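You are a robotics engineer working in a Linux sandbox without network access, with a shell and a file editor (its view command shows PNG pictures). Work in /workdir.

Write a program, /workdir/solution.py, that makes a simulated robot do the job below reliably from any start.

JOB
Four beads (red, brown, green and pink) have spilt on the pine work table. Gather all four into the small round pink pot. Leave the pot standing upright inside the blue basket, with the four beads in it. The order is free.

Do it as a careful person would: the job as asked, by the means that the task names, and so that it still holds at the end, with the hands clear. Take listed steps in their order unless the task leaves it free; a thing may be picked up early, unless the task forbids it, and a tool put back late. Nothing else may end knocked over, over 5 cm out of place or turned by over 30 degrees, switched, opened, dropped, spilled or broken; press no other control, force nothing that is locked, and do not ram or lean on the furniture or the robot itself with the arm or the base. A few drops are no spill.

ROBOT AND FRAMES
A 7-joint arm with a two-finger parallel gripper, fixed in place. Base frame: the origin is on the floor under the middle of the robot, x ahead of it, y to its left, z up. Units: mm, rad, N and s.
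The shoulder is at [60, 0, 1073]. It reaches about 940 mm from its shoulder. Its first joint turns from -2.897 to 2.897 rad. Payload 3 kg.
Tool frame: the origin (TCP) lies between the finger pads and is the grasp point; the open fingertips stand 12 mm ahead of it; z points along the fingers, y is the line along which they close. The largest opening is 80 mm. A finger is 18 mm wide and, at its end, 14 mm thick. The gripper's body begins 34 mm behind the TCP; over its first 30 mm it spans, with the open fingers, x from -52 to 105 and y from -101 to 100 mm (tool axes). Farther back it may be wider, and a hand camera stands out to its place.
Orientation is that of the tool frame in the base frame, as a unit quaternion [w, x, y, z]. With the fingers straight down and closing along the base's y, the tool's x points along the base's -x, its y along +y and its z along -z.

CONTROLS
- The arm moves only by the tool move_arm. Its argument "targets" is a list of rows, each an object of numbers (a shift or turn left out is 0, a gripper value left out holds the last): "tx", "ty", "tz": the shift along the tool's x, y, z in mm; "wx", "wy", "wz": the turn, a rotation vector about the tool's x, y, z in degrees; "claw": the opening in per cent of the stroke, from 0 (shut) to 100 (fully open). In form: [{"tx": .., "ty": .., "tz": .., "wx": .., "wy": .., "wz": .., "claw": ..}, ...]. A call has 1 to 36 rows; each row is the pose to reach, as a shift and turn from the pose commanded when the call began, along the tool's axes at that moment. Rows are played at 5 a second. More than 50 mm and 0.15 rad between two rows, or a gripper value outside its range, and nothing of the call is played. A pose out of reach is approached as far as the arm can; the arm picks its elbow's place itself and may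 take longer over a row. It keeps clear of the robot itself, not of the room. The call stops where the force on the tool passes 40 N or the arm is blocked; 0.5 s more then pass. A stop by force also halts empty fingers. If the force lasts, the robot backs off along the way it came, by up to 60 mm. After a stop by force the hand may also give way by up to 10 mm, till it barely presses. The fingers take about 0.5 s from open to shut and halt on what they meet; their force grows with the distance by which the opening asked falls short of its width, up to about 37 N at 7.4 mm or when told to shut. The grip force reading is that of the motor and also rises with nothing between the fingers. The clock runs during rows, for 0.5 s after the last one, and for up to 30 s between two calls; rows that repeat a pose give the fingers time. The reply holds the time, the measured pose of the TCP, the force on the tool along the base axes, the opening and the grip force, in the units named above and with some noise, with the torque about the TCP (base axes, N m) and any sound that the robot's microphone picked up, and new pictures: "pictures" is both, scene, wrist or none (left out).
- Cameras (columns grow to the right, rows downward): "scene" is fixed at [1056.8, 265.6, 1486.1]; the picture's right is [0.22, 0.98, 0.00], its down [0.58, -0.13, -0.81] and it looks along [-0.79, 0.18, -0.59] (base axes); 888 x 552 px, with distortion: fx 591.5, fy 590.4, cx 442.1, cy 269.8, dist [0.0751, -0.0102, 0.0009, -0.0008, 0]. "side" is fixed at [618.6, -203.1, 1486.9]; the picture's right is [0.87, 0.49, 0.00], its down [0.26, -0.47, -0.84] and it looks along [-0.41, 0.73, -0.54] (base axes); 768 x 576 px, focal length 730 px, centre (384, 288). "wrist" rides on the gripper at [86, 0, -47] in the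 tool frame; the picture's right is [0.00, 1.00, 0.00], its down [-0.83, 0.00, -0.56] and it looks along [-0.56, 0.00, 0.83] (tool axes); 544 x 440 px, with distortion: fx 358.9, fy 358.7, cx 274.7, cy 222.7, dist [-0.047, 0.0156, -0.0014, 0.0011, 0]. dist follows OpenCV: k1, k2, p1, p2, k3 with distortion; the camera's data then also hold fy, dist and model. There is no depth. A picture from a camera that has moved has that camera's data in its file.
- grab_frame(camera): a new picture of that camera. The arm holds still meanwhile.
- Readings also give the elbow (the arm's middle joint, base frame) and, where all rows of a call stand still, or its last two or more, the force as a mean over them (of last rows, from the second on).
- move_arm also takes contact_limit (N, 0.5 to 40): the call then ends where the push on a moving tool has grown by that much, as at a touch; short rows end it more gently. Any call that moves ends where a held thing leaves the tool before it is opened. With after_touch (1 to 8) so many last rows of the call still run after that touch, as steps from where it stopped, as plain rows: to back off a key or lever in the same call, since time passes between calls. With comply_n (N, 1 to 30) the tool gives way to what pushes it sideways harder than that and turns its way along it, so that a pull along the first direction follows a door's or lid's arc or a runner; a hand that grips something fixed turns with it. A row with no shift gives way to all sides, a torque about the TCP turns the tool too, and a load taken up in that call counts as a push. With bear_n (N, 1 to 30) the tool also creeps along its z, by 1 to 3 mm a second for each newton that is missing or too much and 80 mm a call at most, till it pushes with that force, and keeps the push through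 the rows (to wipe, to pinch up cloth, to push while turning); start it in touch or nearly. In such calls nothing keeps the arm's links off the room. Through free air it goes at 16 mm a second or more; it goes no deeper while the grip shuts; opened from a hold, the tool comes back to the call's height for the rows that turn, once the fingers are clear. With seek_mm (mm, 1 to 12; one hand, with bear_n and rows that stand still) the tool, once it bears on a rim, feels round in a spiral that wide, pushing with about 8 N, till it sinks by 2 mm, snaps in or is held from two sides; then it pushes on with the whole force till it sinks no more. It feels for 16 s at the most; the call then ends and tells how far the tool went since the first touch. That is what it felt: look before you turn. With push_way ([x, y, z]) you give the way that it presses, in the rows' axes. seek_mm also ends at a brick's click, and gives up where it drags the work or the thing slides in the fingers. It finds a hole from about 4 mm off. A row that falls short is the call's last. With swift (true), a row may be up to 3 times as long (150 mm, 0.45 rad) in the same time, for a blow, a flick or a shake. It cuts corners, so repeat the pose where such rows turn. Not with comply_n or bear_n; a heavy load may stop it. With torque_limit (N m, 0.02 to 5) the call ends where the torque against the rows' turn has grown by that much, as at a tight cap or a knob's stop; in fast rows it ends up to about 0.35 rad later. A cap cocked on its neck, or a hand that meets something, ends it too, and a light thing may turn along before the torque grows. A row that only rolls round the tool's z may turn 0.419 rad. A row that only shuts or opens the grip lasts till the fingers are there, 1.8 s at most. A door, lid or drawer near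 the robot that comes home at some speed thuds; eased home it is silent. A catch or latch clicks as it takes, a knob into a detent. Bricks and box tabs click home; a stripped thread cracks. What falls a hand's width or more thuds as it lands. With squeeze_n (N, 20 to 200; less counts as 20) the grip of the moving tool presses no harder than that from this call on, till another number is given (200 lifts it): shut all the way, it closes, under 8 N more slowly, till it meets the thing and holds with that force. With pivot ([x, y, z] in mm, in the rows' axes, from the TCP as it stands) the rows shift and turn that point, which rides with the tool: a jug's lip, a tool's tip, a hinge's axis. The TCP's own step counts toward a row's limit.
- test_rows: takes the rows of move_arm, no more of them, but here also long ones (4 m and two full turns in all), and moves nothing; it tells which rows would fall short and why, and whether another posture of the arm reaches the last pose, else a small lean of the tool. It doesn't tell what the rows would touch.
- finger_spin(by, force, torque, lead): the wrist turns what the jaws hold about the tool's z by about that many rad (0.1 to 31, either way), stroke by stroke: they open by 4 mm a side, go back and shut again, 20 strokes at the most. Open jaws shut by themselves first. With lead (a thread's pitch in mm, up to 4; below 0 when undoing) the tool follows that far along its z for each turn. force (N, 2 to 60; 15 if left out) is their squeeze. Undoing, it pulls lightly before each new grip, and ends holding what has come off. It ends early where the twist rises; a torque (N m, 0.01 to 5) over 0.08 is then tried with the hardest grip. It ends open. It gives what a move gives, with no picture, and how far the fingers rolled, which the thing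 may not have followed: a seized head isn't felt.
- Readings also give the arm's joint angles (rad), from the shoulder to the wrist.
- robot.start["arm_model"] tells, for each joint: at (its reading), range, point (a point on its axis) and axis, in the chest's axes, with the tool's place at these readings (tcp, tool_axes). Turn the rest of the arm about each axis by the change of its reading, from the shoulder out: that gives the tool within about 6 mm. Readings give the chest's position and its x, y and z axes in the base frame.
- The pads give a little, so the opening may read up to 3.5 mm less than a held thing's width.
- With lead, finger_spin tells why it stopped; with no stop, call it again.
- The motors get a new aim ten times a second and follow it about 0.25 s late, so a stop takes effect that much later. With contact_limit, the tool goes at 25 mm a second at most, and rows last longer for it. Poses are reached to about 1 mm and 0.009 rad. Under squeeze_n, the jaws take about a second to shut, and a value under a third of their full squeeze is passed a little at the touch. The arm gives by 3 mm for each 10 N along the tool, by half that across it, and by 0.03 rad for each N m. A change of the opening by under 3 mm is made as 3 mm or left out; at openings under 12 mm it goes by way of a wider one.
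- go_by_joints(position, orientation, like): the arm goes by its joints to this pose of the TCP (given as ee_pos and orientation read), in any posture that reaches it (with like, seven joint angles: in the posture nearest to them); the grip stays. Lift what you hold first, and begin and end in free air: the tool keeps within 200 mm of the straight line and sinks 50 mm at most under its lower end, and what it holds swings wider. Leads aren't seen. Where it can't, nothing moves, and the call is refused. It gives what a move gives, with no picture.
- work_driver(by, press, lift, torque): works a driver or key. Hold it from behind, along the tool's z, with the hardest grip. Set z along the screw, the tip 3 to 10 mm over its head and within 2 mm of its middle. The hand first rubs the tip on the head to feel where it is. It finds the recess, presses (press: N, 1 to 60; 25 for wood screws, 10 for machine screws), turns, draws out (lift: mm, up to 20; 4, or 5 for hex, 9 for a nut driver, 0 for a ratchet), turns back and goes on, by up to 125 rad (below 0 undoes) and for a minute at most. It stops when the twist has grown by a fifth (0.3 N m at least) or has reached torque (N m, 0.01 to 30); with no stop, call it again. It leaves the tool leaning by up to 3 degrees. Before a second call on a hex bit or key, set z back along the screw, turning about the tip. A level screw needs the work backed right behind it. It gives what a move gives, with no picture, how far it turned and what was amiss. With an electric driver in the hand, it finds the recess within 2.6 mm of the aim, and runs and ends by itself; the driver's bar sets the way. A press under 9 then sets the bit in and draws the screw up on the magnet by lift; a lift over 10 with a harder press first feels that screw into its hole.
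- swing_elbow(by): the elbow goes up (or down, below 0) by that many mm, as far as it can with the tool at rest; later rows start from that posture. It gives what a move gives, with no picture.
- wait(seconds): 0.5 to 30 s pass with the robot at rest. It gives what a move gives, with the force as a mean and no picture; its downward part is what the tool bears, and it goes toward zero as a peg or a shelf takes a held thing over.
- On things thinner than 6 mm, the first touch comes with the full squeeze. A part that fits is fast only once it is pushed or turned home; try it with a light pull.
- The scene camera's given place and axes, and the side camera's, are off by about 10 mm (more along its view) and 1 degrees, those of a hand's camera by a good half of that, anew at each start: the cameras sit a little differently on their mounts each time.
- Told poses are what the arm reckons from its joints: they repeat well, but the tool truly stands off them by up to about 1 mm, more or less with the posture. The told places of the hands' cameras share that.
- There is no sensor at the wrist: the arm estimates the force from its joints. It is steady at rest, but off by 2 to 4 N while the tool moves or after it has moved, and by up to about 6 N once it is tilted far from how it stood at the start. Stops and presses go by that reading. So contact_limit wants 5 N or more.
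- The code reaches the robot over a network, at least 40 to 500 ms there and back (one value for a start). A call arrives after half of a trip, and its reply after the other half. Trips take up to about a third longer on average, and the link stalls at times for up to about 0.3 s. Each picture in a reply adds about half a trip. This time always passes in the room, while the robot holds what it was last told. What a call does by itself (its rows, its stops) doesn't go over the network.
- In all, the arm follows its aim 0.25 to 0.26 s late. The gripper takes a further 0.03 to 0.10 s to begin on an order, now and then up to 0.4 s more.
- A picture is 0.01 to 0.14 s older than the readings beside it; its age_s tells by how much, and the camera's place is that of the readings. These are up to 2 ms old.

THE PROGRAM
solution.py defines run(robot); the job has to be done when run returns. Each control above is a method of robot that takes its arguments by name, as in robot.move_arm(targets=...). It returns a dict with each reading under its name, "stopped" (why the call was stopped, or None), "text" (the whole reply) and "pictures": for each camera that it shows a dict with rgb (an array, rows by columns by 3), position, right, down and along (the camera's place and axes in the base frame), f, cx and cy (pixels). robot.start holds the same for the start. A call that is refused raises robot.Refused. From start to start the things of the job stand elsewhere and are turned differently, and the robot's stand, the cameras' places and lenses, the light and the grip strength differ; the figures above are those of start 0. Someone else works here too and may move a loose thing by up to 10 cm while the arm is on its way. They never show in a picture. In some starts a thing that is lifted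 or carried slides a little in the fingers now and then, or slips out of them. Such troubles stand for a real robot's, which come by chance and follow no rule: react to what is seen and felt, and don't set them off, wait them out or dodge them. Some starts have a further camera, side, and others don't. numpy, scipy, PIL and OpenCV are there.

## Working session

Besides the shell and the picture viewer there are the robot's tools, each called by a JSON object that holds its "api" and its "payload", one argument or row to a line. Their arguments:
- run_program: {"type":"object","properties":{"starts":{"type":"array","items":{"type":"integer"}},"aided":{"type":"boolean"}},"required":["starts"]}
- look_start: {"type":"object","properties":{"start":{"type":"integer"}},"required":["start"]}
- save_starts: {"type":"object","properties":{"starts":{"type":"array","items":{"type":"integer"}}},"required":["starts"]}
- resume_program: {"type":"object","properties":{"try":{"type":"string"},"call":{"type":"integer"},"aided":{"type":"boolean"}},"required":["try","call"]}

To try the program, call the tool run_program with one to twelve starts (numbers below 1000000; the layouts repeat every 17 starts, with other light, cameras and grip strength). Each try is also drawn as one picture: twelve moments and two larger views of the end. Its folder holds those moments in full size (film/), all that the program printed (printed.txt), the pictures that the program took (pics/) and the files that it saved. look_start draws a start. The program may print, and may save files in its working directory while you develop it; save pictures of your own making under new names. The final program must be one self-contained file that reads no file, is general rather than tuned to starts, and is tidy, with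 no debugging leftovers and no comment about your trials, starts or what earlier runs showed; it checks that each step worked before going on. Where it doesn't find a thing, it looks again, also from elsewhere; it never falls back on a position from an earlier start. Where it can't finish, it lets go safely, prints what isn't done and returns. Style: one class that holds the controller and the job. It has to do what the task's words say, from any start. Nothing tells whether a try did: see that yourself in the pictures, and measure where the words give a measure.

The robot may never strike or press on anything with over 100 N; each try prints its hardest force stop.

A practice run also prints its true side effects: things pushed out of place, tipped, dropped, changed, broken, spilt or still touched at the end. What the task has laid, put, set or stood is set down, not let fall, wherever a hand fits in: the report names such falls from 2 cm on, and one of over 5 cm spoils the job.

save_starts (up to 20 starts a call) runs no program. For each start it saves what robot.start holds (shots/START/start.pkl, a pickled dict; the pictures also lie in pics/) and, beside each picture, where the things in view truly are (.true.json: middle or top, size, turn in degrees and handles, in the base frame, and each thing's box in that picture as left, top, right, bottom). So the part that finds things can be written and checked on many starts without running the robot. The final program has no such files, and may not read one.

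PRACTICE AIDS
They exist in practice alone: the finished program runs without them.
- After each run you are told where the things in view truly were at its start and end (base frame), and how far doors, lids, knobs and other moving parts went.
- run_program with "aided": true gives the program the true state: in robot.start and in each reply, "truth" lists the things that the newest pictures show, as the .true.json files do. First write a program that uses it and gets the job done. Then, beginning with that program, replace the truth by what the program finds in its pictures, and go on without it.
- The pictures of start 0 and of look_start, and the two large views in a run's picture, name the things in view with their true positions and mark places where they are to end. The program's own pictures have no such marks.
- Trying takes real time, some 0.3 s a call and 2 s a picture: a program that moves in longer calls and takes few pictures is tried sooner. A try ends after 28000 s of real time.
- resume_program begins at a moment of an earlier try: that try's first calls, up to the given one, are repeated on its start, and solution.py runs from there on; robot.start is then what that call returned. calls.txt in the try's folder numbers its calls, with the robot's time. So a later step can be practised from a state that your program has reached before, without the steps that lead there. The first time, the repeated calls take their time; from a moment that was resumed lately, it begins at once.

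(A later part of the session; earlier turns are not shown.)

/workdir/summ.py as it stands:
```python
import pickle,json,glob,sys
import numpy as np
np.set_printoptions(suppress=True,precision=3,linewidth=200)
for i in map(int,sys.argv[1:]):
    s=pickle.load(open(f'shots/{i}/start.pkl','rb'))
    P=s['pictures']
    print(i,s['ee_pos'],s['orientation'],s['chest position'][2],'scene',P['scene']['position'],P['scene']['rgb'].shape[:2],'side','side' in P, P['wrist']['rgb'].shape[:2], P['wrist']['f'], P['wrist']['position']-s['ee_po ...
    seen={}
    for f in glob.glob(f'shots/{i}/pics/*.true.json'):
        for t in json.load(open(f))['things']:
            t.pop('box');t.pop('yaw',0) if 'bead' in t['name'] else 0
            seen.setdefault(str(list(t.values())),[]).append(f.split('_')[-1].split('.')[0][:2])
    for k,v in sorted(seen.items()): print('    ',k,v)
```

```bash
cd /workdir; sed -i "s/t.pop('box')/t.pop('box',0)/" summ.py; python3 summ.py $(seq 0 16) | sed 's/, \[19.0, 19.0, 16.0\], 0, \[760.0, 776.0\]//; s/\.0\b//g'
```

```text
0 [-100.8, 415.7, 1080.1] [0, 0, 1, 0] 1073.2 scene [1056.8  265.6 1486.1] (552, 888) side True (440, 544) 358.9 [-85.8   0.3  47.3] [ 0.562 -0.    -0.827]
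     ['bead pot', [233, 494, 780], [86, 84, 40], 0, [760, 800]] ['wr', 'si', 'sc']
     ['big bead', [136, 509, 768]] ['wr', 'si', 'sc']
     ['big bead', [188, 362, 768]] ['wr', 'si', 'sc']
     ['big bead', [392, 363, 768]] ['wr', 'si', 'sc']
     ['big bead', [631, 569, 768]] ['wr', 'si', 'sc']
1 [12.6, 485.5, 1120.1] [0.001, 0.001, 1, 0.001] 1073 scene [ 202.4  406.2 1880.2] (552, 888) side True (440, 544) 358.9 [-85.8   0.1  47. ] [ 0.563  0.001 -0.827]
     ['bead pot', [477, 448, 780], [86, 84, 40], 0, [760, 800]] ['wr', 'si', 'sc']
     ['big bead', [260, 519, 768]] ['wr', 'si', 'sc']
     ['big bead', [481, 260, 768]] ['wr', 'si', 'sc']
     ['big bead', [681, 415, 768]] ['wr', 'si', 'sc']
     ['big bead', [702, 506, 768]] ['wr', 'si', 'sc']
     ['blue basket', [228, 726, 764], [144, 216], -24] ['wr', 'si', 'sc']
2 [330.8, 354.6, 1078.8] [-0.002, 0.001, 1, 0] 1073 scene [1217.3  636.2 1595.7] (552, 888) side True (440, 544) 358.9 [-85.5   0.3  47. ] [ 0.559 -0.    -0.83 ]
     ['bead pot', [347, 318, 780], [86, 84, 40], 0, [760, 800]] ['wr', 'si', 'sc']
     ['big bead', [477, 239, 768]] ['wr', 'si', 'sc']
     ['big bead', [483, 513, 768]] ['wr', 'si', 'sc']
     ['big bead', [691, 412, 768]] ['wr', 'si', 'sc']
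     ['big bead', [834, 220, 768]] ['wr', 'si', 'sc']
     ['blue basket', [331, 781, 764], [144, 216], -144] ['wr', 'si', 'sc']
     ['card box', [560, 480, 770], [90, 60, 20], -52, 0, [760, 780]] ['wr', 'si', 'sc']
3 [360, 177.6, 1120.4] [0, 0.001, 1, 0] 1073.1 scene [ 818.8 -277.2 1120. ] (552, 888) side True (440, 544) 358.9 [-85.4  -0.1  46.9] [ 0.563 -0.    -0.827]
     ['bead pot', [626, 362, 780], [86, 84, 40], 0, [760, 800]] ['wr', 'si', 'sc']
     ['big bead', [267, 576, 768]] ['wr', 'si', 'sc']
     ['big bead', [598, 474, 768]] ['wr', 'si', 'sc']
     ['big bead', [64, 401, 768]] ['wr', 'si', 'sc']
     ['big bead', [725, 451, 768]] ['wr', 'si', 'sc']
4 [204.8, 421.1, 1124.9] [0, 0, 1, 0] 1072.9 scene [1107.5  568.2 1723.9] (552, 888) side True (440, 544) 358.9 [-86.    0.3  47.1] [ 0.562 -0.001 -0.827]
     ['bead pot', [713, 349, 780], [86, 84, 40], 0, [760, 800]] ['wr', 'si', 'sc']
     ['big bead', [288, 296, 768]] ['wr', 'si', 'sc']
     ['big bead', [529, 286, 768]] ['wr', 'si', 'sc']
     ['big bead', [613, 388, 768]] ['wr', 'si', 'sc']
     ['big bead', [870, 318, 768]] ['wr', 'si', 'sc']
     ['blue basket', [286, 781, 764], [144, 216], 14] ['wr', 'si', 'sc']
5 [40.2, 445.7, 1101.1] [0, 0, 1, 0] 1072.9 scene [ 375.2 -198.2 1606.5] (552, 888) side True (440, 544) 358.9 [-86.1   0.2  46.9] [ 0.562 -0.    -0.827]
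     ['bead pot', [736, 438, 780], [86, 84, 40], 0, [760, 800]] ['wr', 'si', 'sc']
     ['big bead', [183, 431, 768]] ['wr', 'si', 'sc']
     ['big bead', [299, 261, 768]] ['wr', 'si', 'sc']
     ['big bead', [475, 329, 768]] ['wr', 'si', 'sc']
     ['big bead', [548, 361, 768]] ['wr', 'si', 'sc']
     ['blue basket', [268, 766, 764], [144, 216], 23] ['wr', 'si', 'sc']
6 [139.8, 434.8, 1052.6] [0, 0, 1, 0] 1072.9 scene [ 480.6  602.7 1938.1] (552, 888) side True (440, 544) 358.9 [-86.1   0.1  47.1] [ 0.562 -0.001 -0.827]
     ['bead pot', [562, 372, 780], [86, 84, 40], 0, [760, 800]] ['wr', 'si', 'sc']
     ['big bead', [327, 499, 768]] ['wr', 'si', 'sc']
     ['big bead', [359, 362, 768]] ['wr', 'si', 'sc']
     ['big bead', [458, 493, 768]] ['wr', 'si', 'sc']
     ['big bead', [672, 459, 768]] ['wr', 'si', 'sc']
     ['blue basket', [180, 899, 764], [144, 216], -32] ['wr', 'si', 'sc']
     ['card box', [410, 630, 770], [90, 60, 20], -52, 0, [760, 780]] ['wr', 'si', 'sc']
7 [191.9, 472.4, 1097.8] [0, 0.001, 1, 0] 1072.9 scene [ 637.9  616.7 1899.4] (552, 888) side True (440, 544) 358.9 [-85.9  -0.1  46.7] [ 0.561 -0.001 -0.828]
     ['bead pot', [747, 442, 780], [86, 84, 40], 0, [760, 800]] ['wr', 'si', 'sc']
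     ['big bead', [305, 333, 768]] ['wr', 'si', 'sc']
     ['big bead', [607, 435, 768]] ['wr', 'si', 'sc']
     ['big bead', [614, 312, 768]] ['wr', 'si', 'sc']
     ['big bead', [696, 329, 768]] ['wr', 'si', 'sc']
     ['blue basket', [343, 850, 764], [144, 216], 4] ['wr', 'si', 'sc']
8 [478.5, 79.7, 1052.9] [0, 0, 1, 0] 1073.1 scene [1173.   816.2 1246. ] (552, 888) side True (440, 544) 358.9 [-85.6   0.4  47.2] [ 0.562 -0.001 -0.827]
     ['bead pot', [444, 413, 780], [86, 84, 40], 0, [760, 800]] ['wr', 'si', 'sc']
     ['big bead', [284, 564, 768]] ['wr', 'si', 'sc']
     ['big bead', [292, 400, 768]] ['wr', 'si', 'sc']
     ['big bead', [484, 615, 768]] ['wr', 'si', 'sc']
     ['big bead', [640, 501, 768]] ['wr', 'si', 'sc']
9 [165.6, 496.5, 1109.8] [0, 0, 1, 0] 1073.1 scene [ 421.3  608.6 1874.4] (552, 888) side True (440, 544) 358.9 [-85.7   0.4  47.2] [ 0.563 -0.    -0.827]
     ['bead pot', [680, 432, 780], [86, 84, 40], 0, [760, 800]] ['wr', 'si', 'sc']
     ['big bead', [213, 371, 768]] ['wr', 'si', 'sc']
     ['big bead', [438, 259, 768]] ['wr', 'si', 'sc']
     ['big bead', [516, 482, 768]] ['wr', 'si', 'sc']
     ['big bead', [636, 360, 768]] ['wr', 'si', 'sc']
     ['blue basket', [224, 686, 764], [144, 216], -154] ['wr', 'si', 'sc']
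     ['plastic basket', [224, 686, 812], [200, 270, 105], -154, 0, [760, 865]] ['wr', 'si', 'sc']
10 [381.9, 409.2, 1055.2] [0, 0, 1, 0] 1073 scene [ 525.5  -55.  1803.9] (552, 888) side True (440, 544) 358.9 [-85.6  -0.5  47. ] [ 0.563 -0.001 -0.827]
     ['bead pot', [548, -115, 780], [86, 84, 40], 0, [760, 800]] ['wr', 'si', 'sc']
     ['big bead', [432, 4, 768]] ['wr', 'si', 'sc']
     ['big bead', [472, 194, 768]] ['wr', 'si', 'sc']
     ['big bead', [626, 15, 768]] ['wr', 'si', 'sc']
     ['big bead', [718, -67, 768]] ['wr', 'si', 'sc']
     ['blue basket', [665, 346, 764], [144, 216], 130] ['wr', 'si', 'sc']
     ['cleaning bowl', [553, 723, 891], [200, 195, 82], -135, 0, [850, 932]] ['wr', 'si', 'sc']
     ['plastic basket', [665, 346, 812], [200, 270, 105], 130, 0, [760, 865]] ['wr', 'si', 'sc']
     ['sponge', [274, 726, 866], [[282, 673, 853], [320, 754, 853], [265, 779, 867], [228, 698, 879]], 882] ['wr', 'si', 'sc']
11 [9.8, 534.7, 1044.7] [0, -0.001, 1, 0] 1073 scene [ 136.7  496.2 1846. ] (552, 888) side True (440, 544) 358.9 [-85.8   0.3  47.3] [ 0.563  0.001 -0.826]
     ['bead pot', [519, 376, 780], [86, 84, 40], 0, [760, 800]] ['wr', 'si', 'sc']
     ['big bead', [316, 347, 768]] ['wr', 'si', 'sc']
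     ['big bead', [331, 486, 768]] ['wr', 'si', 'sc']
     ['big bead', [489, 502, 768]] ['wr', 'si', 'sc']
     ['big bead', [656, 418, 768]] ['wr', 'si', 'sc']
     ['blue basket', [297, 828, 764], [144, 216], 144] ['wr', 'si', 'sc']
     ['cleaning bowl', [-70, 902, 891], [200, 195, 82], -90, 0, [850, 932]] ['wr', 'si', 'sc']
     ['sponge', [-270, 707, 866], [[-227, 675, 853], [-257, 759, 853], [-313, 739, 867], [-283, 655, 879]], 882] ['wr', 'si', 'sc']
12 [177.2, 520.6, 1078.9] [-0.001, 0, 1, 0] 1073 scene [ 966.4 -498.4 1233.1] (552, 888) side True (440, 544) 358.9 [-86.   -0.1  47.2] [ 0.561  0.001 -0.828]
     ['bead pot', [512, 435, 780], [86, 84, 40], 0, [760, 800]] ['wr', 'si', 'sc']
     ['big bead', [175, 493, 768]] ['wr', 'si', 'sc']
     ['big bead', [227, 458, 768]] ['wr', 'si', 'sc']
     ['big bead', [408, 466, 768]] ['wr', 'si', 'sc']
     ['big bead', [742, 344, 768]] ['wr', 'si', 'sc']
     ['blue basket', [217, 893, 764], [144, 216], 179] ['wr', 'si', 'sc']
     ['card box', [460, 580, 770], [90, 60, 20], -52, 0, [760, 780]] ['wr', 'si', 'sc']
13 [390.8, 282, 1132.5] [0, 0, 1, 0] 1072.9 scene [ 464.4  635.4 1810.1] (552, 888) side True (440, 544) 358.9 [-83.9   0.5  43.8] [ 0.561 -0.    -0.828]
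     ['bead pot', [562, 414, 780], [86, 84, 40], 0, [760, 800]] ['wr', 'si', 'sc']
     ['big bead', [310, 310, 768]] ['wr', 'si', 'sc']
     ['big bead', [477, 312, 768]] ['wr', 'si', 'sc']
     ['big bead', [686, 307, 768]] ['wr', 'si', 'sc']
     ['big bead', [755, 435, 768]] ['wr', 'si', 'sc']
     ['blue basket', [279, 632, 764], [144, 216], -8] ['wr', 'si', 'sc']
14 [171.9, 505.3, 1122.2] [0, 0, 1, 0] 1073 scene [ 590.7  745.6 1821.3] (552, 888) side True (440, 544) 358.9 [-85.9   0.3  47.3] [ 0.561 -0.    -0.828]
     ['bead pot', [601, 326, 780], [86, 84, 40], 0, [760, 800]] ['wr', 'si', 'sc']
     ['big bead', [195, 264, 768]] ['wr', 'si', 'sc']
     ['big bead', [432, 326, 768]] ['wr', 'si', 'sc']
     ['big bead', [510, 278, 768]] ['wr', 'si', 'sc']
     ['big bead', [680, 274, 768]] ['wr', 'si', 'sc']
     ['blue basket', [202, 705, 764], [144, 216], -8] ['wr', 'si', 'sc']
     ['plastic basket', [202, 705, 812], [200, 270, 105], -8, 0, [760, 865]] ['wr', 'si', 'sc']
15 [389.5, 357.1, 1144.3] [0, 0, 1, 0] 1073 scene [ 401.9  650.7 1882. ] (552, 888) side True (440, 544) 358.9 [-86.2   0.1  47. ] [ 0.562 -0.002 -0.827]
     ['bead pot', [195, 434, 780], [86, 84, 40], 0, [760, 800]] ['wr', 'si', 'sc']
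     ['big bead', [331, 340, 768]] ['wr', 'si', 'sc']
     ['big bead', [458, 300, 768]] ['wr', 'si', 'sc']
     ['big bead', [495, 275, 768]] ['wr', 'si', 'sc']
     ['big bead', [573, 371, 768]] ['wr', 'si', 'sc']
     ['black charger', [528, 573, 771], [34, 56, 22], -70, 0, [760, 782]] ['wr', 'si', 'sc']
     ['blue basket', [178, 749, 764], [144, 216], -56] ['wr', 'si', 'sc']
     ['card box', [410, 580, 770], [90, 60, 20], -52, 0, [760, 780]] ['wr', 'si', 'sc']
16 [67.7, 461.8, 1148.8] [-0.001, 0.001, 1, 0] 1073.1 scene [ 601.6  757.5 1810.1] (552, 888) side True (440, 544) 358.9 [-85.3   0.5  47.1] [ 0.562  0.    -0.827]
     ['bead pot', [422, 442, 780], [86, 84, 40], 0, [760, 800]] ['wr', 'si', 'sc']
     ['big bead', [235, 323, 768]] ['wr', 'si', 'sc']
     ['big bead', [262, 481, 768]] ['wr', 'si', 'sc']
     ['big bead', [518, 306, 768]] ['wr', 'si', 'sc']
     ['big bead', [751, 469, 768]] ['wr', 'si', 'sc']
     ['blue basket', [247, 675, 764], [144, 216], 7] ['wr', 'si', 'sc']
     ['plastic basket', [247, 675, 812], [200, 270, 105], 7, 0, [760, 865]] ['wr', 'si', 'sc']
```

```bash
cd /workdir; python3 - <<'E'
import cv2,numpy as np,pickle
def proj(p,X):
    d=np.array(X)-p['position']; x=d@p['right']/(d@p['along']); y=d@p['down']/(d@p['along'])
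    return p['cx']+p['f']*x,p['cy']+p['f']*y
out=[]
for i,c in [(0,'side'),(2,'side'),(7,'side'),(8,'side'),(8,'scene'),(12,'scene'),(13,'scene'),(15,'scene'),(16,'scene'),(6,'side'),(4,'side'),(2,'scene')]:
    s=pickle.load(open(f'shots/{i}/start.pkl','rb')); p=s['pictures'][c]
    X=np.array(s['ee_pos'])+[0,0,70]
    u,v=proj(p,X); r=int(170*p['f']/((X-p['position'])@p['along']))
    im=cv2.copyMakeBorder(p['rgb'][...,::-1],400,400,400,400,0)
    cr=im[int(v)+400-r:int(v)+400+r,int(u)+400-r:int(u)+400+r]
    cr=cv2.resize(cr,(450,450),interpolation=cv2.INTER_CUBIC); cr=(255*(cr/255.)**0.7).astype(np.uint8)
    cv2.putText(cr,f'{i}{c}',(5,25),0,0.9,(0,255,255),2); out.append(cr)
cv2.imwrite('pics/hand.png',np.vstack([np.hstack(out[r*4:r*4+4]) for r in range(3)]))
E
```

```text
(no output)
```

View /workdir/pics/hand.png

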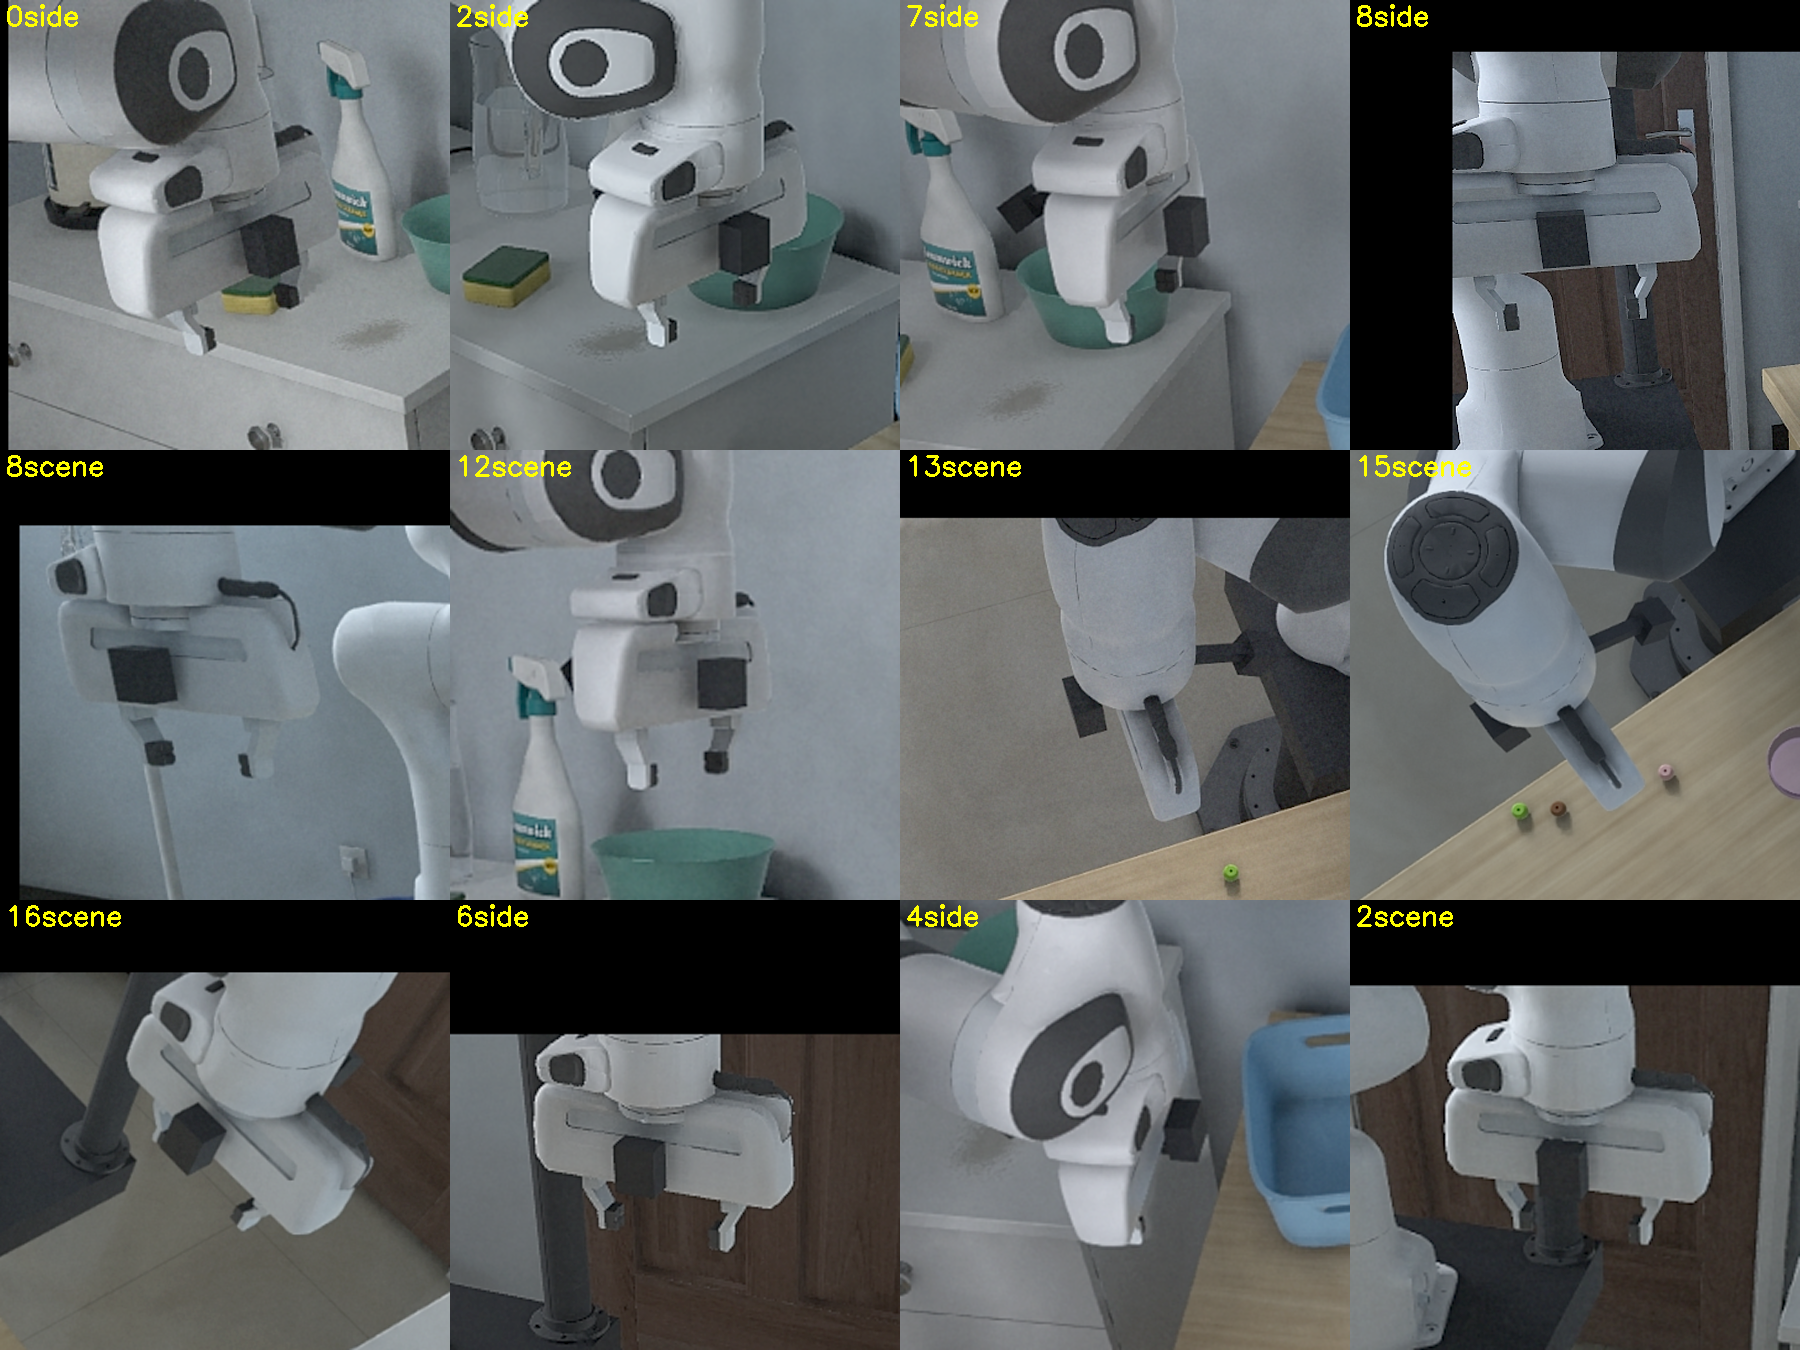

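{"api": "save_starts", "payload": {
  "starts": [17,18,19,20,21,22,23,24,25,26,27,28,29,30,31,32,33]
}}

```text
shots/17: start.pkl, pics/000_scene.true.json, pics/000_wrist.true.json, pics/000_side.true.json
shots/18: start.pkl, pics/000_scene.true.json, pics/000_wrist.true.json, pics/000_side.true.json
shots/19: start.pkl, pics/000_scene.true.json, pics/000_wrist.true.json, pics/000_side.true.json
shots/20: start.pkl, pics/000_scene.true.json, pics/000_wrist.true.json, pics/000_side.true.json
shots/21: start.pkl, pics/000_scene.true.json, pics/000_wrist.true.json, pics/000_side.true.json
shots/22: start.pkl, pics/000_scene.true.json, pics/000_wrist.true.json, pics/000_side.true.json
shots/23: start.pkl, pics/000_scene.true.json, pics/000_wrist.true.json, pics/000_side.true.json
shots/24: start.pkl, pics/000_scene.true.json, pics/000_wrist.true.json, pics/000_side.true.json
shots/25: start.pkl, pics/000_scene.true.json, pics/000_wrist.true.json, pics/000_side.true.json
shots/26: start.pkl, pics/000_scene.true.json, pics/000_wrist.true.json, pics/000_side.true.json
shots/27: start.pkl, pics/000_scene.true.json, pics/000_wrist.true.json, pics/000_side.true.json
shots/28: start.pkl, pics/000_scene.true.json, pics/000_wrist.true.json, pics/000_side.true.json
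shots/29: start.pkl, pics/000_scene.true.json, pics/000_wrist.true.json, pics/000_side.true.json
shots/30: start.pkl, pics/000_scene.true.json, pics/000_wrist.true.json, pics/000_side.true.json
shots/31: start.pkl, pics/000_scene.true.json, pics/000_wrist.true.json, pics/000_side.true.json
shots/32: start.pkl, pics/000_scene.true.json, pics/000_wrist.true.json, pics/000_side.true.json
shots/33: start.pkl, pics/000_scene.true.json, pics/000_wrist.true.json, pics/000_side.true.json
```

```bash
cd /workdir; python3 summ.py 17 18 19 20 27 30 | sed 's/, \[19.0, 19.0, 16.0\], 0, \[760.0, 776.0\]//; s/\.0\b//g'; python3 - <<'E'
import pickle,numpy as np
from scipy.spatial.transform import Rotation as R
np.set_printoptions(suppress=True,precision=3,linewidth=200)
for i in range(34):
    s=pickle.load(open(f'/workdir/shots/{i}/start.pkl','rb')); p=s['pictures']['wrist']
    q=s['orientation']; M=R.from_quat([q[1],q[2],q[3],q[0]]).as_matrix()
    print(i,M.T@(p['position']-s['ee_pos']),M.T@p['along'],p['f'],p['cx'],p['cy'],p['dist'][:2],s['pictures']['scene']['f'],s['joint angles'][::2], p['rgb'].mean((0,1)).round())
E
```

```text
17 [388.4, 131.9, 1053.5] [-0.001, 0, 1, 0] 1073.1 scene [ 497.7  839.1 1898.3] (552, 888) side True (440, 544) 358.9 [-85.7  -0.1  47.3] [ 0.561 -0.002 -0.828]
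     ['bead pot', [233, 494, 780], [86, 84, 40], 0, [760, 800]] ['wr', 'si', 'sc']
     ['big bead', [136, 509, 768]] ['wr', 'si', 'sc']
     ['big bead', [188, 362, 768]] ['wr', 'si', 'sc']
     ['big bead', [392, 363, 768]] ['wr', 'si', 'sc']
     ['big bead', [631, 569, 768]] ['wr', 'si', 'sc']
     ['blue basket', [42, 873, 764], [144, 216], 0] ['wr', 'si', 'sc']
18 [422.2, 258.4, 1054.8] [0, 0, 1, 0] 1072.9 scene [ 162.7  387.4 1876.5] (552, 888) side True (440, 544) 358.9 [-86.4   0.   47.1] [ 0.563  0.    -0.827]
     ['bead pot', [477, 448, 780], [86, 84, 40], 0, [760, 800]] ['wr', 'si', 'sc']
     ['big bead', [260, 519, 768]] ['wr', 'si', 'sc']
     ['big bead', [481, 260, 768]] ['wr', 'si', 'sc']
     ['big bead', [681, 415, 768]] ['wr', 'si', 'sc']
     ['big bead', [702, 506, 768]] ['wr', 'si', 'sc']
     ['black charger', [578, 573, 771], [34, 56, 22], -70, 0, [760, 782]] ['wr', 'si', 'sc']
     ['blue basket', [228, 726, 764], [144, 216], -24] ['wr', 'si', 'sc']
     ['card box', [460, 580, 770], [90, 60, 20], -52, 0, [760, 780]] ['wr', 'si', 'sc']
19 [101.8, 456, 1134.9] [-0.001, 0, 1, 0.001] 1073 scene [ 570.7  596.6 1917.5] (552, 888) side True (440, 544) 358.9 [-85.8  -0.6  46.9] [ 0.562  0.002 -0.827]
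     ['bead pot', [347, 318, 780], [86, 84, 40], 0, [760, 800]] ['wr', 'si', 'sc']
     ['big bead', [477, 239, 768]] ['wr', 'si', 'sc']
     ['big bead', [483, 513, 768]] ['wr', 'si', 'sc']
     ['big bead', [691, 412, 768]] ['wr', 'si', 'sc']
     ['big bead', [834, 220, 768]] ['wr', 'si', 'sc']
     ['blue basket', [331, 781, 764], [144, 216], -144] ['wr', 'si', 'sc']
     ['cleaning bowl', [-20, 802, 891], [200, 195, 82], -90, 0, [850, 932]] ['wr', 'si', 'sc']
     ['sponge', [-220, 607, 866], [[-176, 575, 853], [-207, 659, 853], [-263, 639, 867], [-233, 555, 879]], 882] ['wr', 'si', 'sc']
20 [534.2, 72.7, 1050.6] [0.001, -0.001, 1, -0.002] 1073 scene [1172.7  921.8 1105.5] (552, 888) side True (440, 544) 358.9 [-85.3  -0.2  46.9] [ 0.564  0.001 -0.826]
     ['bead pot', [626, 362, 780], [86, 84, 40], 0, [760, 800]] ['wr', 'si', 'sc']
     ['big bead', [267, 576, 768]] ['wr', 'si', 'sc']
     ['big bead', [598, 474, 768]] ['wr', 'si', 'sc']
     ['big bead', [64, 401, 768]] ['wr', 'si', 'sc']
     ['big bead', [725, 451, 768]] ['wr', 'si', 'sc']
27 [366.8, 394.9, 1102.4] [0, 0, 1, 0] 1073 scene [ 480.3 -178.7 1763.7] (552, 888) side True (440, 544) 358.9 [-86.    0.1  47.1] [ 0.562  0.002 -0.827]
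     ['bead pot', [548, -115, 780], [86, 84, 40], 0, [760, 800]] ['wr', 'si', 'sc']
     ['big bead', [432, 4, 768]] ['wr', 'si', 'sc']
     ['big bead', [472, 194, 768]] ['wr', 'si', 'sc']
     ['big bead', [626, 15, 768]] ['wr', 'si', 'sc']
     ['big bead', [718, -67, 768]] ['wr', 'si', 'sc']
     ['blue basket', [665, 346, 764], [144, 216], 130] ['wr', 'si', 'sc']
     ['cleaning bowl', [553, 723, 891], [200, 195, 82], -135, 0, [850, 932]] ['wr', 'si', 'sc']
     ['plastic basket', [665, 346, 812], [200, 270, 105], 130, 0, [760, 865]] ['wr', 'si', 'sc']
     ['sponge', [274, 726, 866], [[282, 673, 853], [320, 754, 853], [265, 779, 867], [228, 698, 879]], 882] ['wr', 'si', 'sc']
30 [349.8, 191.7, 1126.2] [0, 0, 1, 0] 1073.1 scene [ 522.8  471.1 1825.1] (552, 888) side True (440, 544) 358.9 [-86.3  -0.1  47.1] [ 0.562 -0.    -0.827]
     ['bead pot', [562, 414, 780], [86, 84, 40], 0, [760, 800]] ['wr', 'si', 'sc']
     ['big bead', [310, 310, 768]] ['wr', 'si', 'sc']
     ['big bead', [477, 312, 768]] ['wr', 'si', 'sc']
     ['big bead', [686, 307, 768]] ['wr', 'si', 'sc']
     ['big bead', [755, 435, 768]] ['wr', 'si', 'sc']
     ['blue basket', [279, 632, 764], [144, 216], -8] ['wr', 'si', 'sc']
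0 [ 85.8   0.3 -47.3] [-0.562 -0.     0.827] 358.9 274.7 222.7 [-0.047  0.016] 591.5 [1.689, 0.234, 0.084, 1.873] [91. 81. 68.]
1 [ 85.706   0.023 -47.171] [-0.561  0.     0.828] 358.9 274.7 222.7 [-0.047  0.016] 592.2 [0.972, 0.642, 0.175, 1.531] [73. 80. 80.]
2 [ 85.688   0.129 -46.658] [-0.562  0.001  0.827] 358.9 274.7 222.7 [-0.047  0.016] 659.1 [0.972, -0.051, -0.014, 0.932] [100.  94.  80.]
3 [ 85.4    -0.271 -46.9  ] [-0.563  0.001  0.827] 358.9 274.7 222.7 [-0.047  0.016] 681.4 [0.508, 0.023, 0.016, 0.522] [86. 82. 71.]
4 [ 86.    0.3 -47.1] [-0.562 -0.001  0.827] 358.9 274.7 222.7 [-0.047  0.016] 549.6 [1.229, 0.009, 0.003, 1.237] [89. 86. 75.]
5 [ 86.1   0.2 -46.9] [-0.562 -0.     0.827] 358.9 274.7 222.7 [-0.047  0.016] 623.1 [1.066, 0.501, 0.195, 1.454] [107. 103.  87.]
6 [ 86.1   0.1 -47.1] [-0.562 -0.001  0.827] 358.9 274.7 222.7 [-0.047  0.016] 694.1 [1.367, 0.023, 0.009, 1.382] [84. 75. 62.]
7 [ 85.9    -0.272 -46.7  ] [-0.561  0.001  0.828] 358.9 274.7 222.7 [-0.047  0.016] 590.1 [1.295, 0.003, 0.002, 1.3] [77. 80. 70.]
8 [ 85.6   0.4 -47.2] [-0.562 -0.001  0.827] 358.9 274.7 222.7 [-0.047  0.016] 738.8 [0.18, 0.009, 0.003, 0.185] [82. 85. 80.]
9 [ 85.7   0.4 -47.2] [-0.563 -0.     0.827] 358.9 274.7 222.7 [-0.047  0.016] 654.4 [1.351, 0.009, 0.002, 1.36] [94. 94. 86.]
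10 [ 85.6  -0.5 -47. ] [-0.563 -0.001  0.827] 358.9 274.7 222.7 [-0.047  0.016] 650.7 [0.899, 0.005, 0.0, 0.904] [80. 87. 87.]
11 [ 85.799   0.472 -47.3  ] [-0.563 -0.001  0.826] 358.9 274.7 222.7 [-0.047  0.016] 682.1 [1.637, 0.026, 0.0, 1.663] [82. 83. 76.]
12 [ 86.094  -0.1   -47.028] [-0.563  0.001  0.827] 358.9 274.7 222.7 [-0.047  0.016] 741.5 [1.339, 0.01, 0.002, 1.347] [97. 91. 74.]
13 [ 83.9   0.5 -43.8] [-0.561 -0.     0.828] 358.9 274.7 222.7 [-0.047  0.016] 741.5 [0.684, 0.021, 0.009, 0.7] [105.  99.  89.]
14 [ 85.9   0.3 -47.3] [-0.561 -0.     0.828] 358.9 274.7 222.7 [-0.047  0.016] 741.5 [1.34, 0.012, 0.002, 1.353] [85. 90. 88.]
15 [ 86.2   0.1 -47. ] [-0.562 -0.002  0.827] 358.9 274.7 222.7 [-0.047  0.016] 741.5 [0.813, 0.01, 0.003, 0.824] [91. 86. 74.]
16 [ 85.395   0.329 -46.929] [-0.564  0.001  0.826] 358.9 274.7 222.7 [-0.047  0.016] 663.5 [1.1, 0.403, 0.138, 1.44] [80. 81. 74.]
17 [ 85.794  -0.1   -47.129] [-0.563 -0.002  0.826] 358.9 274.7 222.7 [-0.047  0.016] 629.1 [0.471, -0.086, -0.056, 0.426] [70. 71. 66.]
18 [ 86.4   0.  -47.1] [-0.563  0.     0.827] 358.9 274.7 222.7 [-0.047  0.016] 601.7 [0.6, 0.017, 0.005, 0.614] [100.  93.  80.]
19 [ 85.894  -0.506 -46.729] [-0.564  0.001  0.826] 358.9 274.7 222.7 [-0.047  0.016] 713.2 [1.258, 0.197, 0.068, 1.424] [88. 87. 81.]
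20 [ 85.206  -0.217 -47.07 ] [-0.563  0.003  0.827] 358.9 274.7 222.7 [-0.047  0.016] 741.5 [0.15, 0.003, -0.003, 0.154] [88. 96. 89.]
21 [ 85.   -0.7 -45.6] [-0.563 -0.001  0.827] 358.9 274.7 222.7 [-0.047  0.016] 644.5 [0.229, 0.002, 0.002, 0.23] [106. 101.  89.]
22 [ 86.      0.028 -47.1  ] [-0.562  0.002  0.827] 358.9 274.7 222.7 [-0.047  0.016] 598.6 [1.232, 0.312, 0.037, 1.525] [78. 83. 81.]
23 [ 85.495   0.053 -47.129] [-0.561  0.001  0.828] 358.9 274.7 222.7 [-0.047  0.016] 741.5 [1.152, 0.499, 0.293, 1.496] [80. 80. 70.]
24 [ 85.9    -0.206 -46.901] [-0.561  0.     0.828] 358.9 274.7 222.7 [-0.047  0.016] 585.8 [1.285, 0.168, 0.051, 1.419] [68. 62. 52.]
25 [ 85.9     0.028 -47.1  ] [-0.562  0.     0.827] 358.9 274.7 222.7 [-0.047  0.016] 735.2 [1.052, -0.077, -0.026, 0.993] [93. 85. 72.]
26 [ 86.094   0.228 -46.728] [-0.562  0.     0.827] 358.9 274.7 222.7 [-0.047  0.016] 697.6 [0.819, 0.002, 0.002, 0.822] [93. 85. 75.]
27 [ 86.    0.1 -47.1] [-0.562  0.002  0.827] 358.9 274.7 222.7 [-0.047  0.016] 584.2 [0.906, 0.005, 0.002, 0.909] [83. 91. 93.]
28 [ 85.806   0.194 -47.271] [-0.561 -0.     0.828] 358.9 274.7 222.7 [-0.047  0.016] 699.8 [1.133, 0.393, 0.099, 1.473] [77. 79. 72.]
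29 [ 85.5   0.1 -46.8] [-0.563 -0.     0.826] 358.9 274.7 222.7 [-0.047  0.016] 741.5 [1.129, 0.003, 0.0, 1.133] [111. 102.  83.]
30 [ 86.3  -0.1 -47.1] [-0.562 -0.     0.827] 358.9 274.7 222.7 [-0.047  0.016] 541.7 [0.552, 0.028, 0.019, 0.567] [94. 86. 72.]
31 [ 87.3  -0.2 -46.1] [-0.562 -0.003  0.827] 358.9 274.7 222.7 [-0.047  0.016] 672.8 [0.538, 0.028, 0.019, 0.553] [85. 80. 70.]
32 [ 85.999  -0.572 -47.1  ] [-0.562  0.     0.827] 358.9 274.7 222.7 [-0.047  0.016] 741.5 [0.485, 0.005, 0.002, 0.49] [94. 97. 88.]
33 [ 85.807  -0.228 -46.972] [-0.563 -0.001  0.826] 358.9 274.7 222.7 [-0.047  0.016] 635.9 [0.182, 0.002, 0.0, 0.182] [89. 88. 82.]
```

```bash
cd /workdir; mkdir -p dev; cat > dev/base.py <<'E'
import pickle, numpy as np
from scipy.spatial.transform import Rotation as Rot
np.set_printoptions(suppress=True,precision=2,linewidth=200)
DOWN=np.diag([-1.,1,-1])
def rz(a): return Rot.from_euler('z',a,degrees=True).as_matrix()
def ry(a): return Rot.from_euler('y',a,degrees=True).as_matrix()
def rx(a): return Rot.from_euler('x',a,degrees=True).as_matrix()
def ori(yaw,pitch=0,roll=0): return rz(yaw)@DOWN@ry(pitch)@rx(roll)
class B:
    def __init__(s,robot):
        s.r=robot; s.log=[]; s.take(robot.start)
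    def take(s,rep,tag=''):
        s.rep=rep
        if 'ee_pos' in rep:
            s.p=np.array(rep['ee_pos'],float); q=rep['orientation']; s.R=Rot.from_quat([q[1],q[2],q[3],q[0]]).as_matrix()
        s.log.append((tag,rep)); return rep
    def rows(s,p,R,step=45,astep=0.14,claw=None):
        d=s.R.T@(np.array(p,float)-s.p); w=Rot.from_matrix(s.R.T@R).as_rotvec()
        n=max(1,int(np.ceil(max(np.linalg.norm(d)/step,np.linalg.norm(w)/astep))))
        out=[]
        for k in range(1,n+1):
            t=d*k/n; a=np.degrees(w*k/n)
            row=dict(tx=t[0],ty=t[1],tz=t[2],wx=a[0],wy=a[1],wz=a[2])
            if claw is not None: row['claw']=claw
            out.append({k:float(v) for k,v in row.items()})
        return out
    def go(s,p,R,tag='',step=45,claw=None,**kw):
        rows=s.rows(p,R,step,claw=claw)
        while len(rows)>34:
            s.take(s.r.move_arm(targets=rows[:30])); rows=s.rows(p,R,step,claw=claw)
        rep=s.take(s.r.move_arm(targets=rows+[rows[-1]],**kw),tag)
        print(tag,'to',np.array(p),'err',s.p-p,np.degrees(Rot.from_matrix(R.T@s.R).as_rotvec()),'F',rep['force'],'q',rep['joint angles'],rep['stopped'])
        return rep
    def claw(s,c,n=3,**kw):
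        rep=s.take(s.r.move_arm(targets=[dict(claw=c)]*n,**kw),'claw'); print('claw',c,rep['gripper_width'],rep['gripper_force'],rep['force'],rep['stopped']); return rep
    def view(s,at,dist,yaw,pitch,tag='view',pictures='wrist'):
        R=ori(yaw,pitch); cam=np.array(at)-dist*(R@np.array([-0.562,0,0.827]))
        return s.go(cam-R@np.array([86,0,-47.]),R,tag,pictures=pictures)
    def save(s): pickle.dump(s.log,open('log.pkl','wb'))
E
cat dev/base.py > solution.py; cat >> solution.py <<'E'
def run(robot):
    b=B(robot)
    try:
        print(robot.start.get('truth'))
        r=b.view([300,450,760],400,40,30); print(r['text']); print(r.keys())
        b.view([300,450,760],330,0,0)
        b.view([250,450,760],330,100,10)
        b.view([250,450,760],330,160,20)
        b.view([230,490,760],200,100,34)
        b.view([42,850,800],330,90,5)
        b.view([42,850,800],330,130,10)
        b.view([42,800,800],260,90,20)
        b.view([60,800,800],300,170,0)
        b.view([42,760,820],200,100,-15)
        b.go([300,450,1100],ori(50))
        # reach
        for rad,pitch in [(790,0),(800,0),(810,0),(830,0),(850,-15),(850,15),(870,-30),(870,30),(280,0),(250,0)]:
            az=40; p=np.array([60+rad*np.cos(np.radians(az)),rad*np.sin(np.radians(az)),790]); R=ori(az,pitch)
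            d=b.R.T@(p-b.p); a=np.degrees(Rot.from_matrix(b.R.T@R).as_rotvec())
            r=robot.test_rows(targets=[dict(zip('tx ty tz wx wy wz'.split(),map(float,[*d,*a])))])
            print(rad,pitch,{k:v for k,v in r.items() if k not in('truth',)})
        sc=robot.start['pictures']['scene']; c=sc['position']+sc['along']*420
        az=np.degrees(np.arctan2(sc['along'][1],sc['along'][0]))
        for yaw,claw in [(az-180,100),(az-180,24),(az-180-90,24)]:
            b.go(c+[0,0,-20],ori(yaw),'hand',claw=claw,pictures='both')
        b.go(c+[0,0,-20],ori(az-180,-30),'hand',claw=24,pictures='both')
        b.go(c+[0,0,-20],ori(az-180,30),'hand',claw=24,pictures='both')
        b.go(c+[0,0,-20],ori(az-270,0,30),'hand',claw=24,pictures='both')
        b.go(c+[0,0,-20],ori(az-270,0,-30),'hand',claw=24,pictures='both')
    finally:
        b.save()
E
```

```text
(no output)
```

{"api": "run_program", "payload": {
  "starts": [0],
  "aided": true
}}

```text
start 0: the program ran to its end; ended at 39 s after 28 calls; force stops 0; side effects: none; picture: runs/003_start0/film.png
truly, at the start (base frame, mm): big bead middle [392.0, 363.0, 768.0], turned 20.0 degrees; bead pot middle [233.0, 494.0, 780.0], turned -36.0 degrees; big bead middle [631.0, 569.0, 768.0], turned 14.0 degrees; big bead middle [136.0, 509.0, 768.0], turned -140.0 degrees; big bead middle [188.0, 362.0, 768.0], turned -166.0 degrees
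truly, at the end (base frame, mm): big bead middle [392.0, 363.0, 768.0], turned 20.0 degrees; bead pot middle [233.0, 494.0, 780.0], turned -36.0 degrees; big bead middle [631.0, 569.0, 768.0], turned 14.0 degrees; big bead middle [136.0, 509.0, 768.0], turned -140.0 degrees; big bead middle [188.0, 362.0, 768.0], turned -166.0 degrees
truly, parts that move: orange toy trigger slides from 0 (shut) to 5 (open) mm: -0 at the start, -0 to -0 on the way, -0 at the end; red stapler arm turns from 0 (shut) to 6 (open) degrees: -0 at the start, -0 to -0 on the way, -0 at the end
e from here; it does with the tool turned by [0.332, -0.401, 0.0] rad about the base axes)', 'would fall short': 'row 1 (row 1: the arm is stretched; short by 34.0 mm and 0.017 rad; no clear posture reaches the last pose from here; it does with the tool turned by [0.332, -0.401, 0.0] rad about the base axes)', 'pictures': {}}
850 -15 {'stopped': None, 'text': 'every row is in reach', 'every row is in reach': '', 'pictures': {}}
850 15 {'stopped': None, 'text': 'would fall short: row 1 (row 1: the arm is stretched; short by 120.0 mm and 0.07 rad; no clear posture reaches the last pose from here)', 'would fall short': 'row 1 (row 1: the arm is stretched; short by 120.0 mm and 0.07 rad; no clear posture reaches the last pose from here)', 'pictures': {}}
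870 -30 {'stopped': None, 'text': 'every row is in reach', 'every row is in reach': '', 'pictures': {}}
870 30 {'stopped': None, 'text': 'would fall short: row 1 (row 1: the arm is stretched; short by 190.0 mm and 0.209 rad; no clear posture reaches the last pose from here)', 'would fall short': 'row 1 (row 1: the arm is stretched; short by 190.0 mm and 0.209 rad; no clear posture reaches the last pose from here)', 'pictures': {}}
280 0 {'stopped': None, 'text': 'every row is in reach', 'every row is in reach': '', 'pictures': {}}
250 0 {'stopped': None, 'text': 'every row is in reach', 'every row is in reach': '', 'pictures': {}}
hand to [ 726.09  339.31 1217.92] err [-35.19   7.19  -7.52] [ 0.08 -0.35 -4.65] F [-0.5, 1.6, 0.9] q [0.663, 0.862, -0.567, 0.443, 0.44, 1.887, 0.553] None
hand to [ 726.09  339.31 1217.92] err [-34.69   6.69  -7.82] [ 0.08 -0.35 -4.77] F [-0.2, -1.4, -0.2] q [0.663, 0.86, -0.565, 0.449, 0.438, 1.883, 0.552] None
hand to [ 726.09  339.31 1217.92] err [-32.79   4.49  -8.52] [ -0.2   -0.16 -86.69] F [0.0, -3.2, 0.5] q [0.646, 0.86, -0.525, 0.442, 0.41, 1.883, 0.695] None
hand to [ 726.09  339.31 1217.92] err [-0.39  0.59 -0.32] [-0.05  0.03 -0.07] F [0.0, -0.2, -1.5] q [1.103, 0.489, -0.759, 1.309, 0.005, 1.047, 0.691] None
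hand to [ 726.09  339.31 1217.92] err [-1.59 -1.11 -1.12] [  0.07 -38.55   0.13] F [0.1, -1.0, -0.4] q [0.639, 0.859, -0.482, 0.452, 0.283, 1.749, 0.625] None
hand to [ 726.09  339.31 1217.92] err [-2.59 -1.41 -1.32] [-29.93 -30.23 -86.14] F [1.3, -0.3, 0.5] q [0.623, 0.881, -0.473, 0.403, 0.284, 1.775, 0.63] None
hand to [ 726.09  339.31 1217.92] err [ 0.31 -0.11 -0.32] [-0.07  0.17  0.35] F [1.3, 0.1, 1.0] q [1.346, 0.705, -1.22, 1.297, 0.415, 1.091, 2.072] None
```

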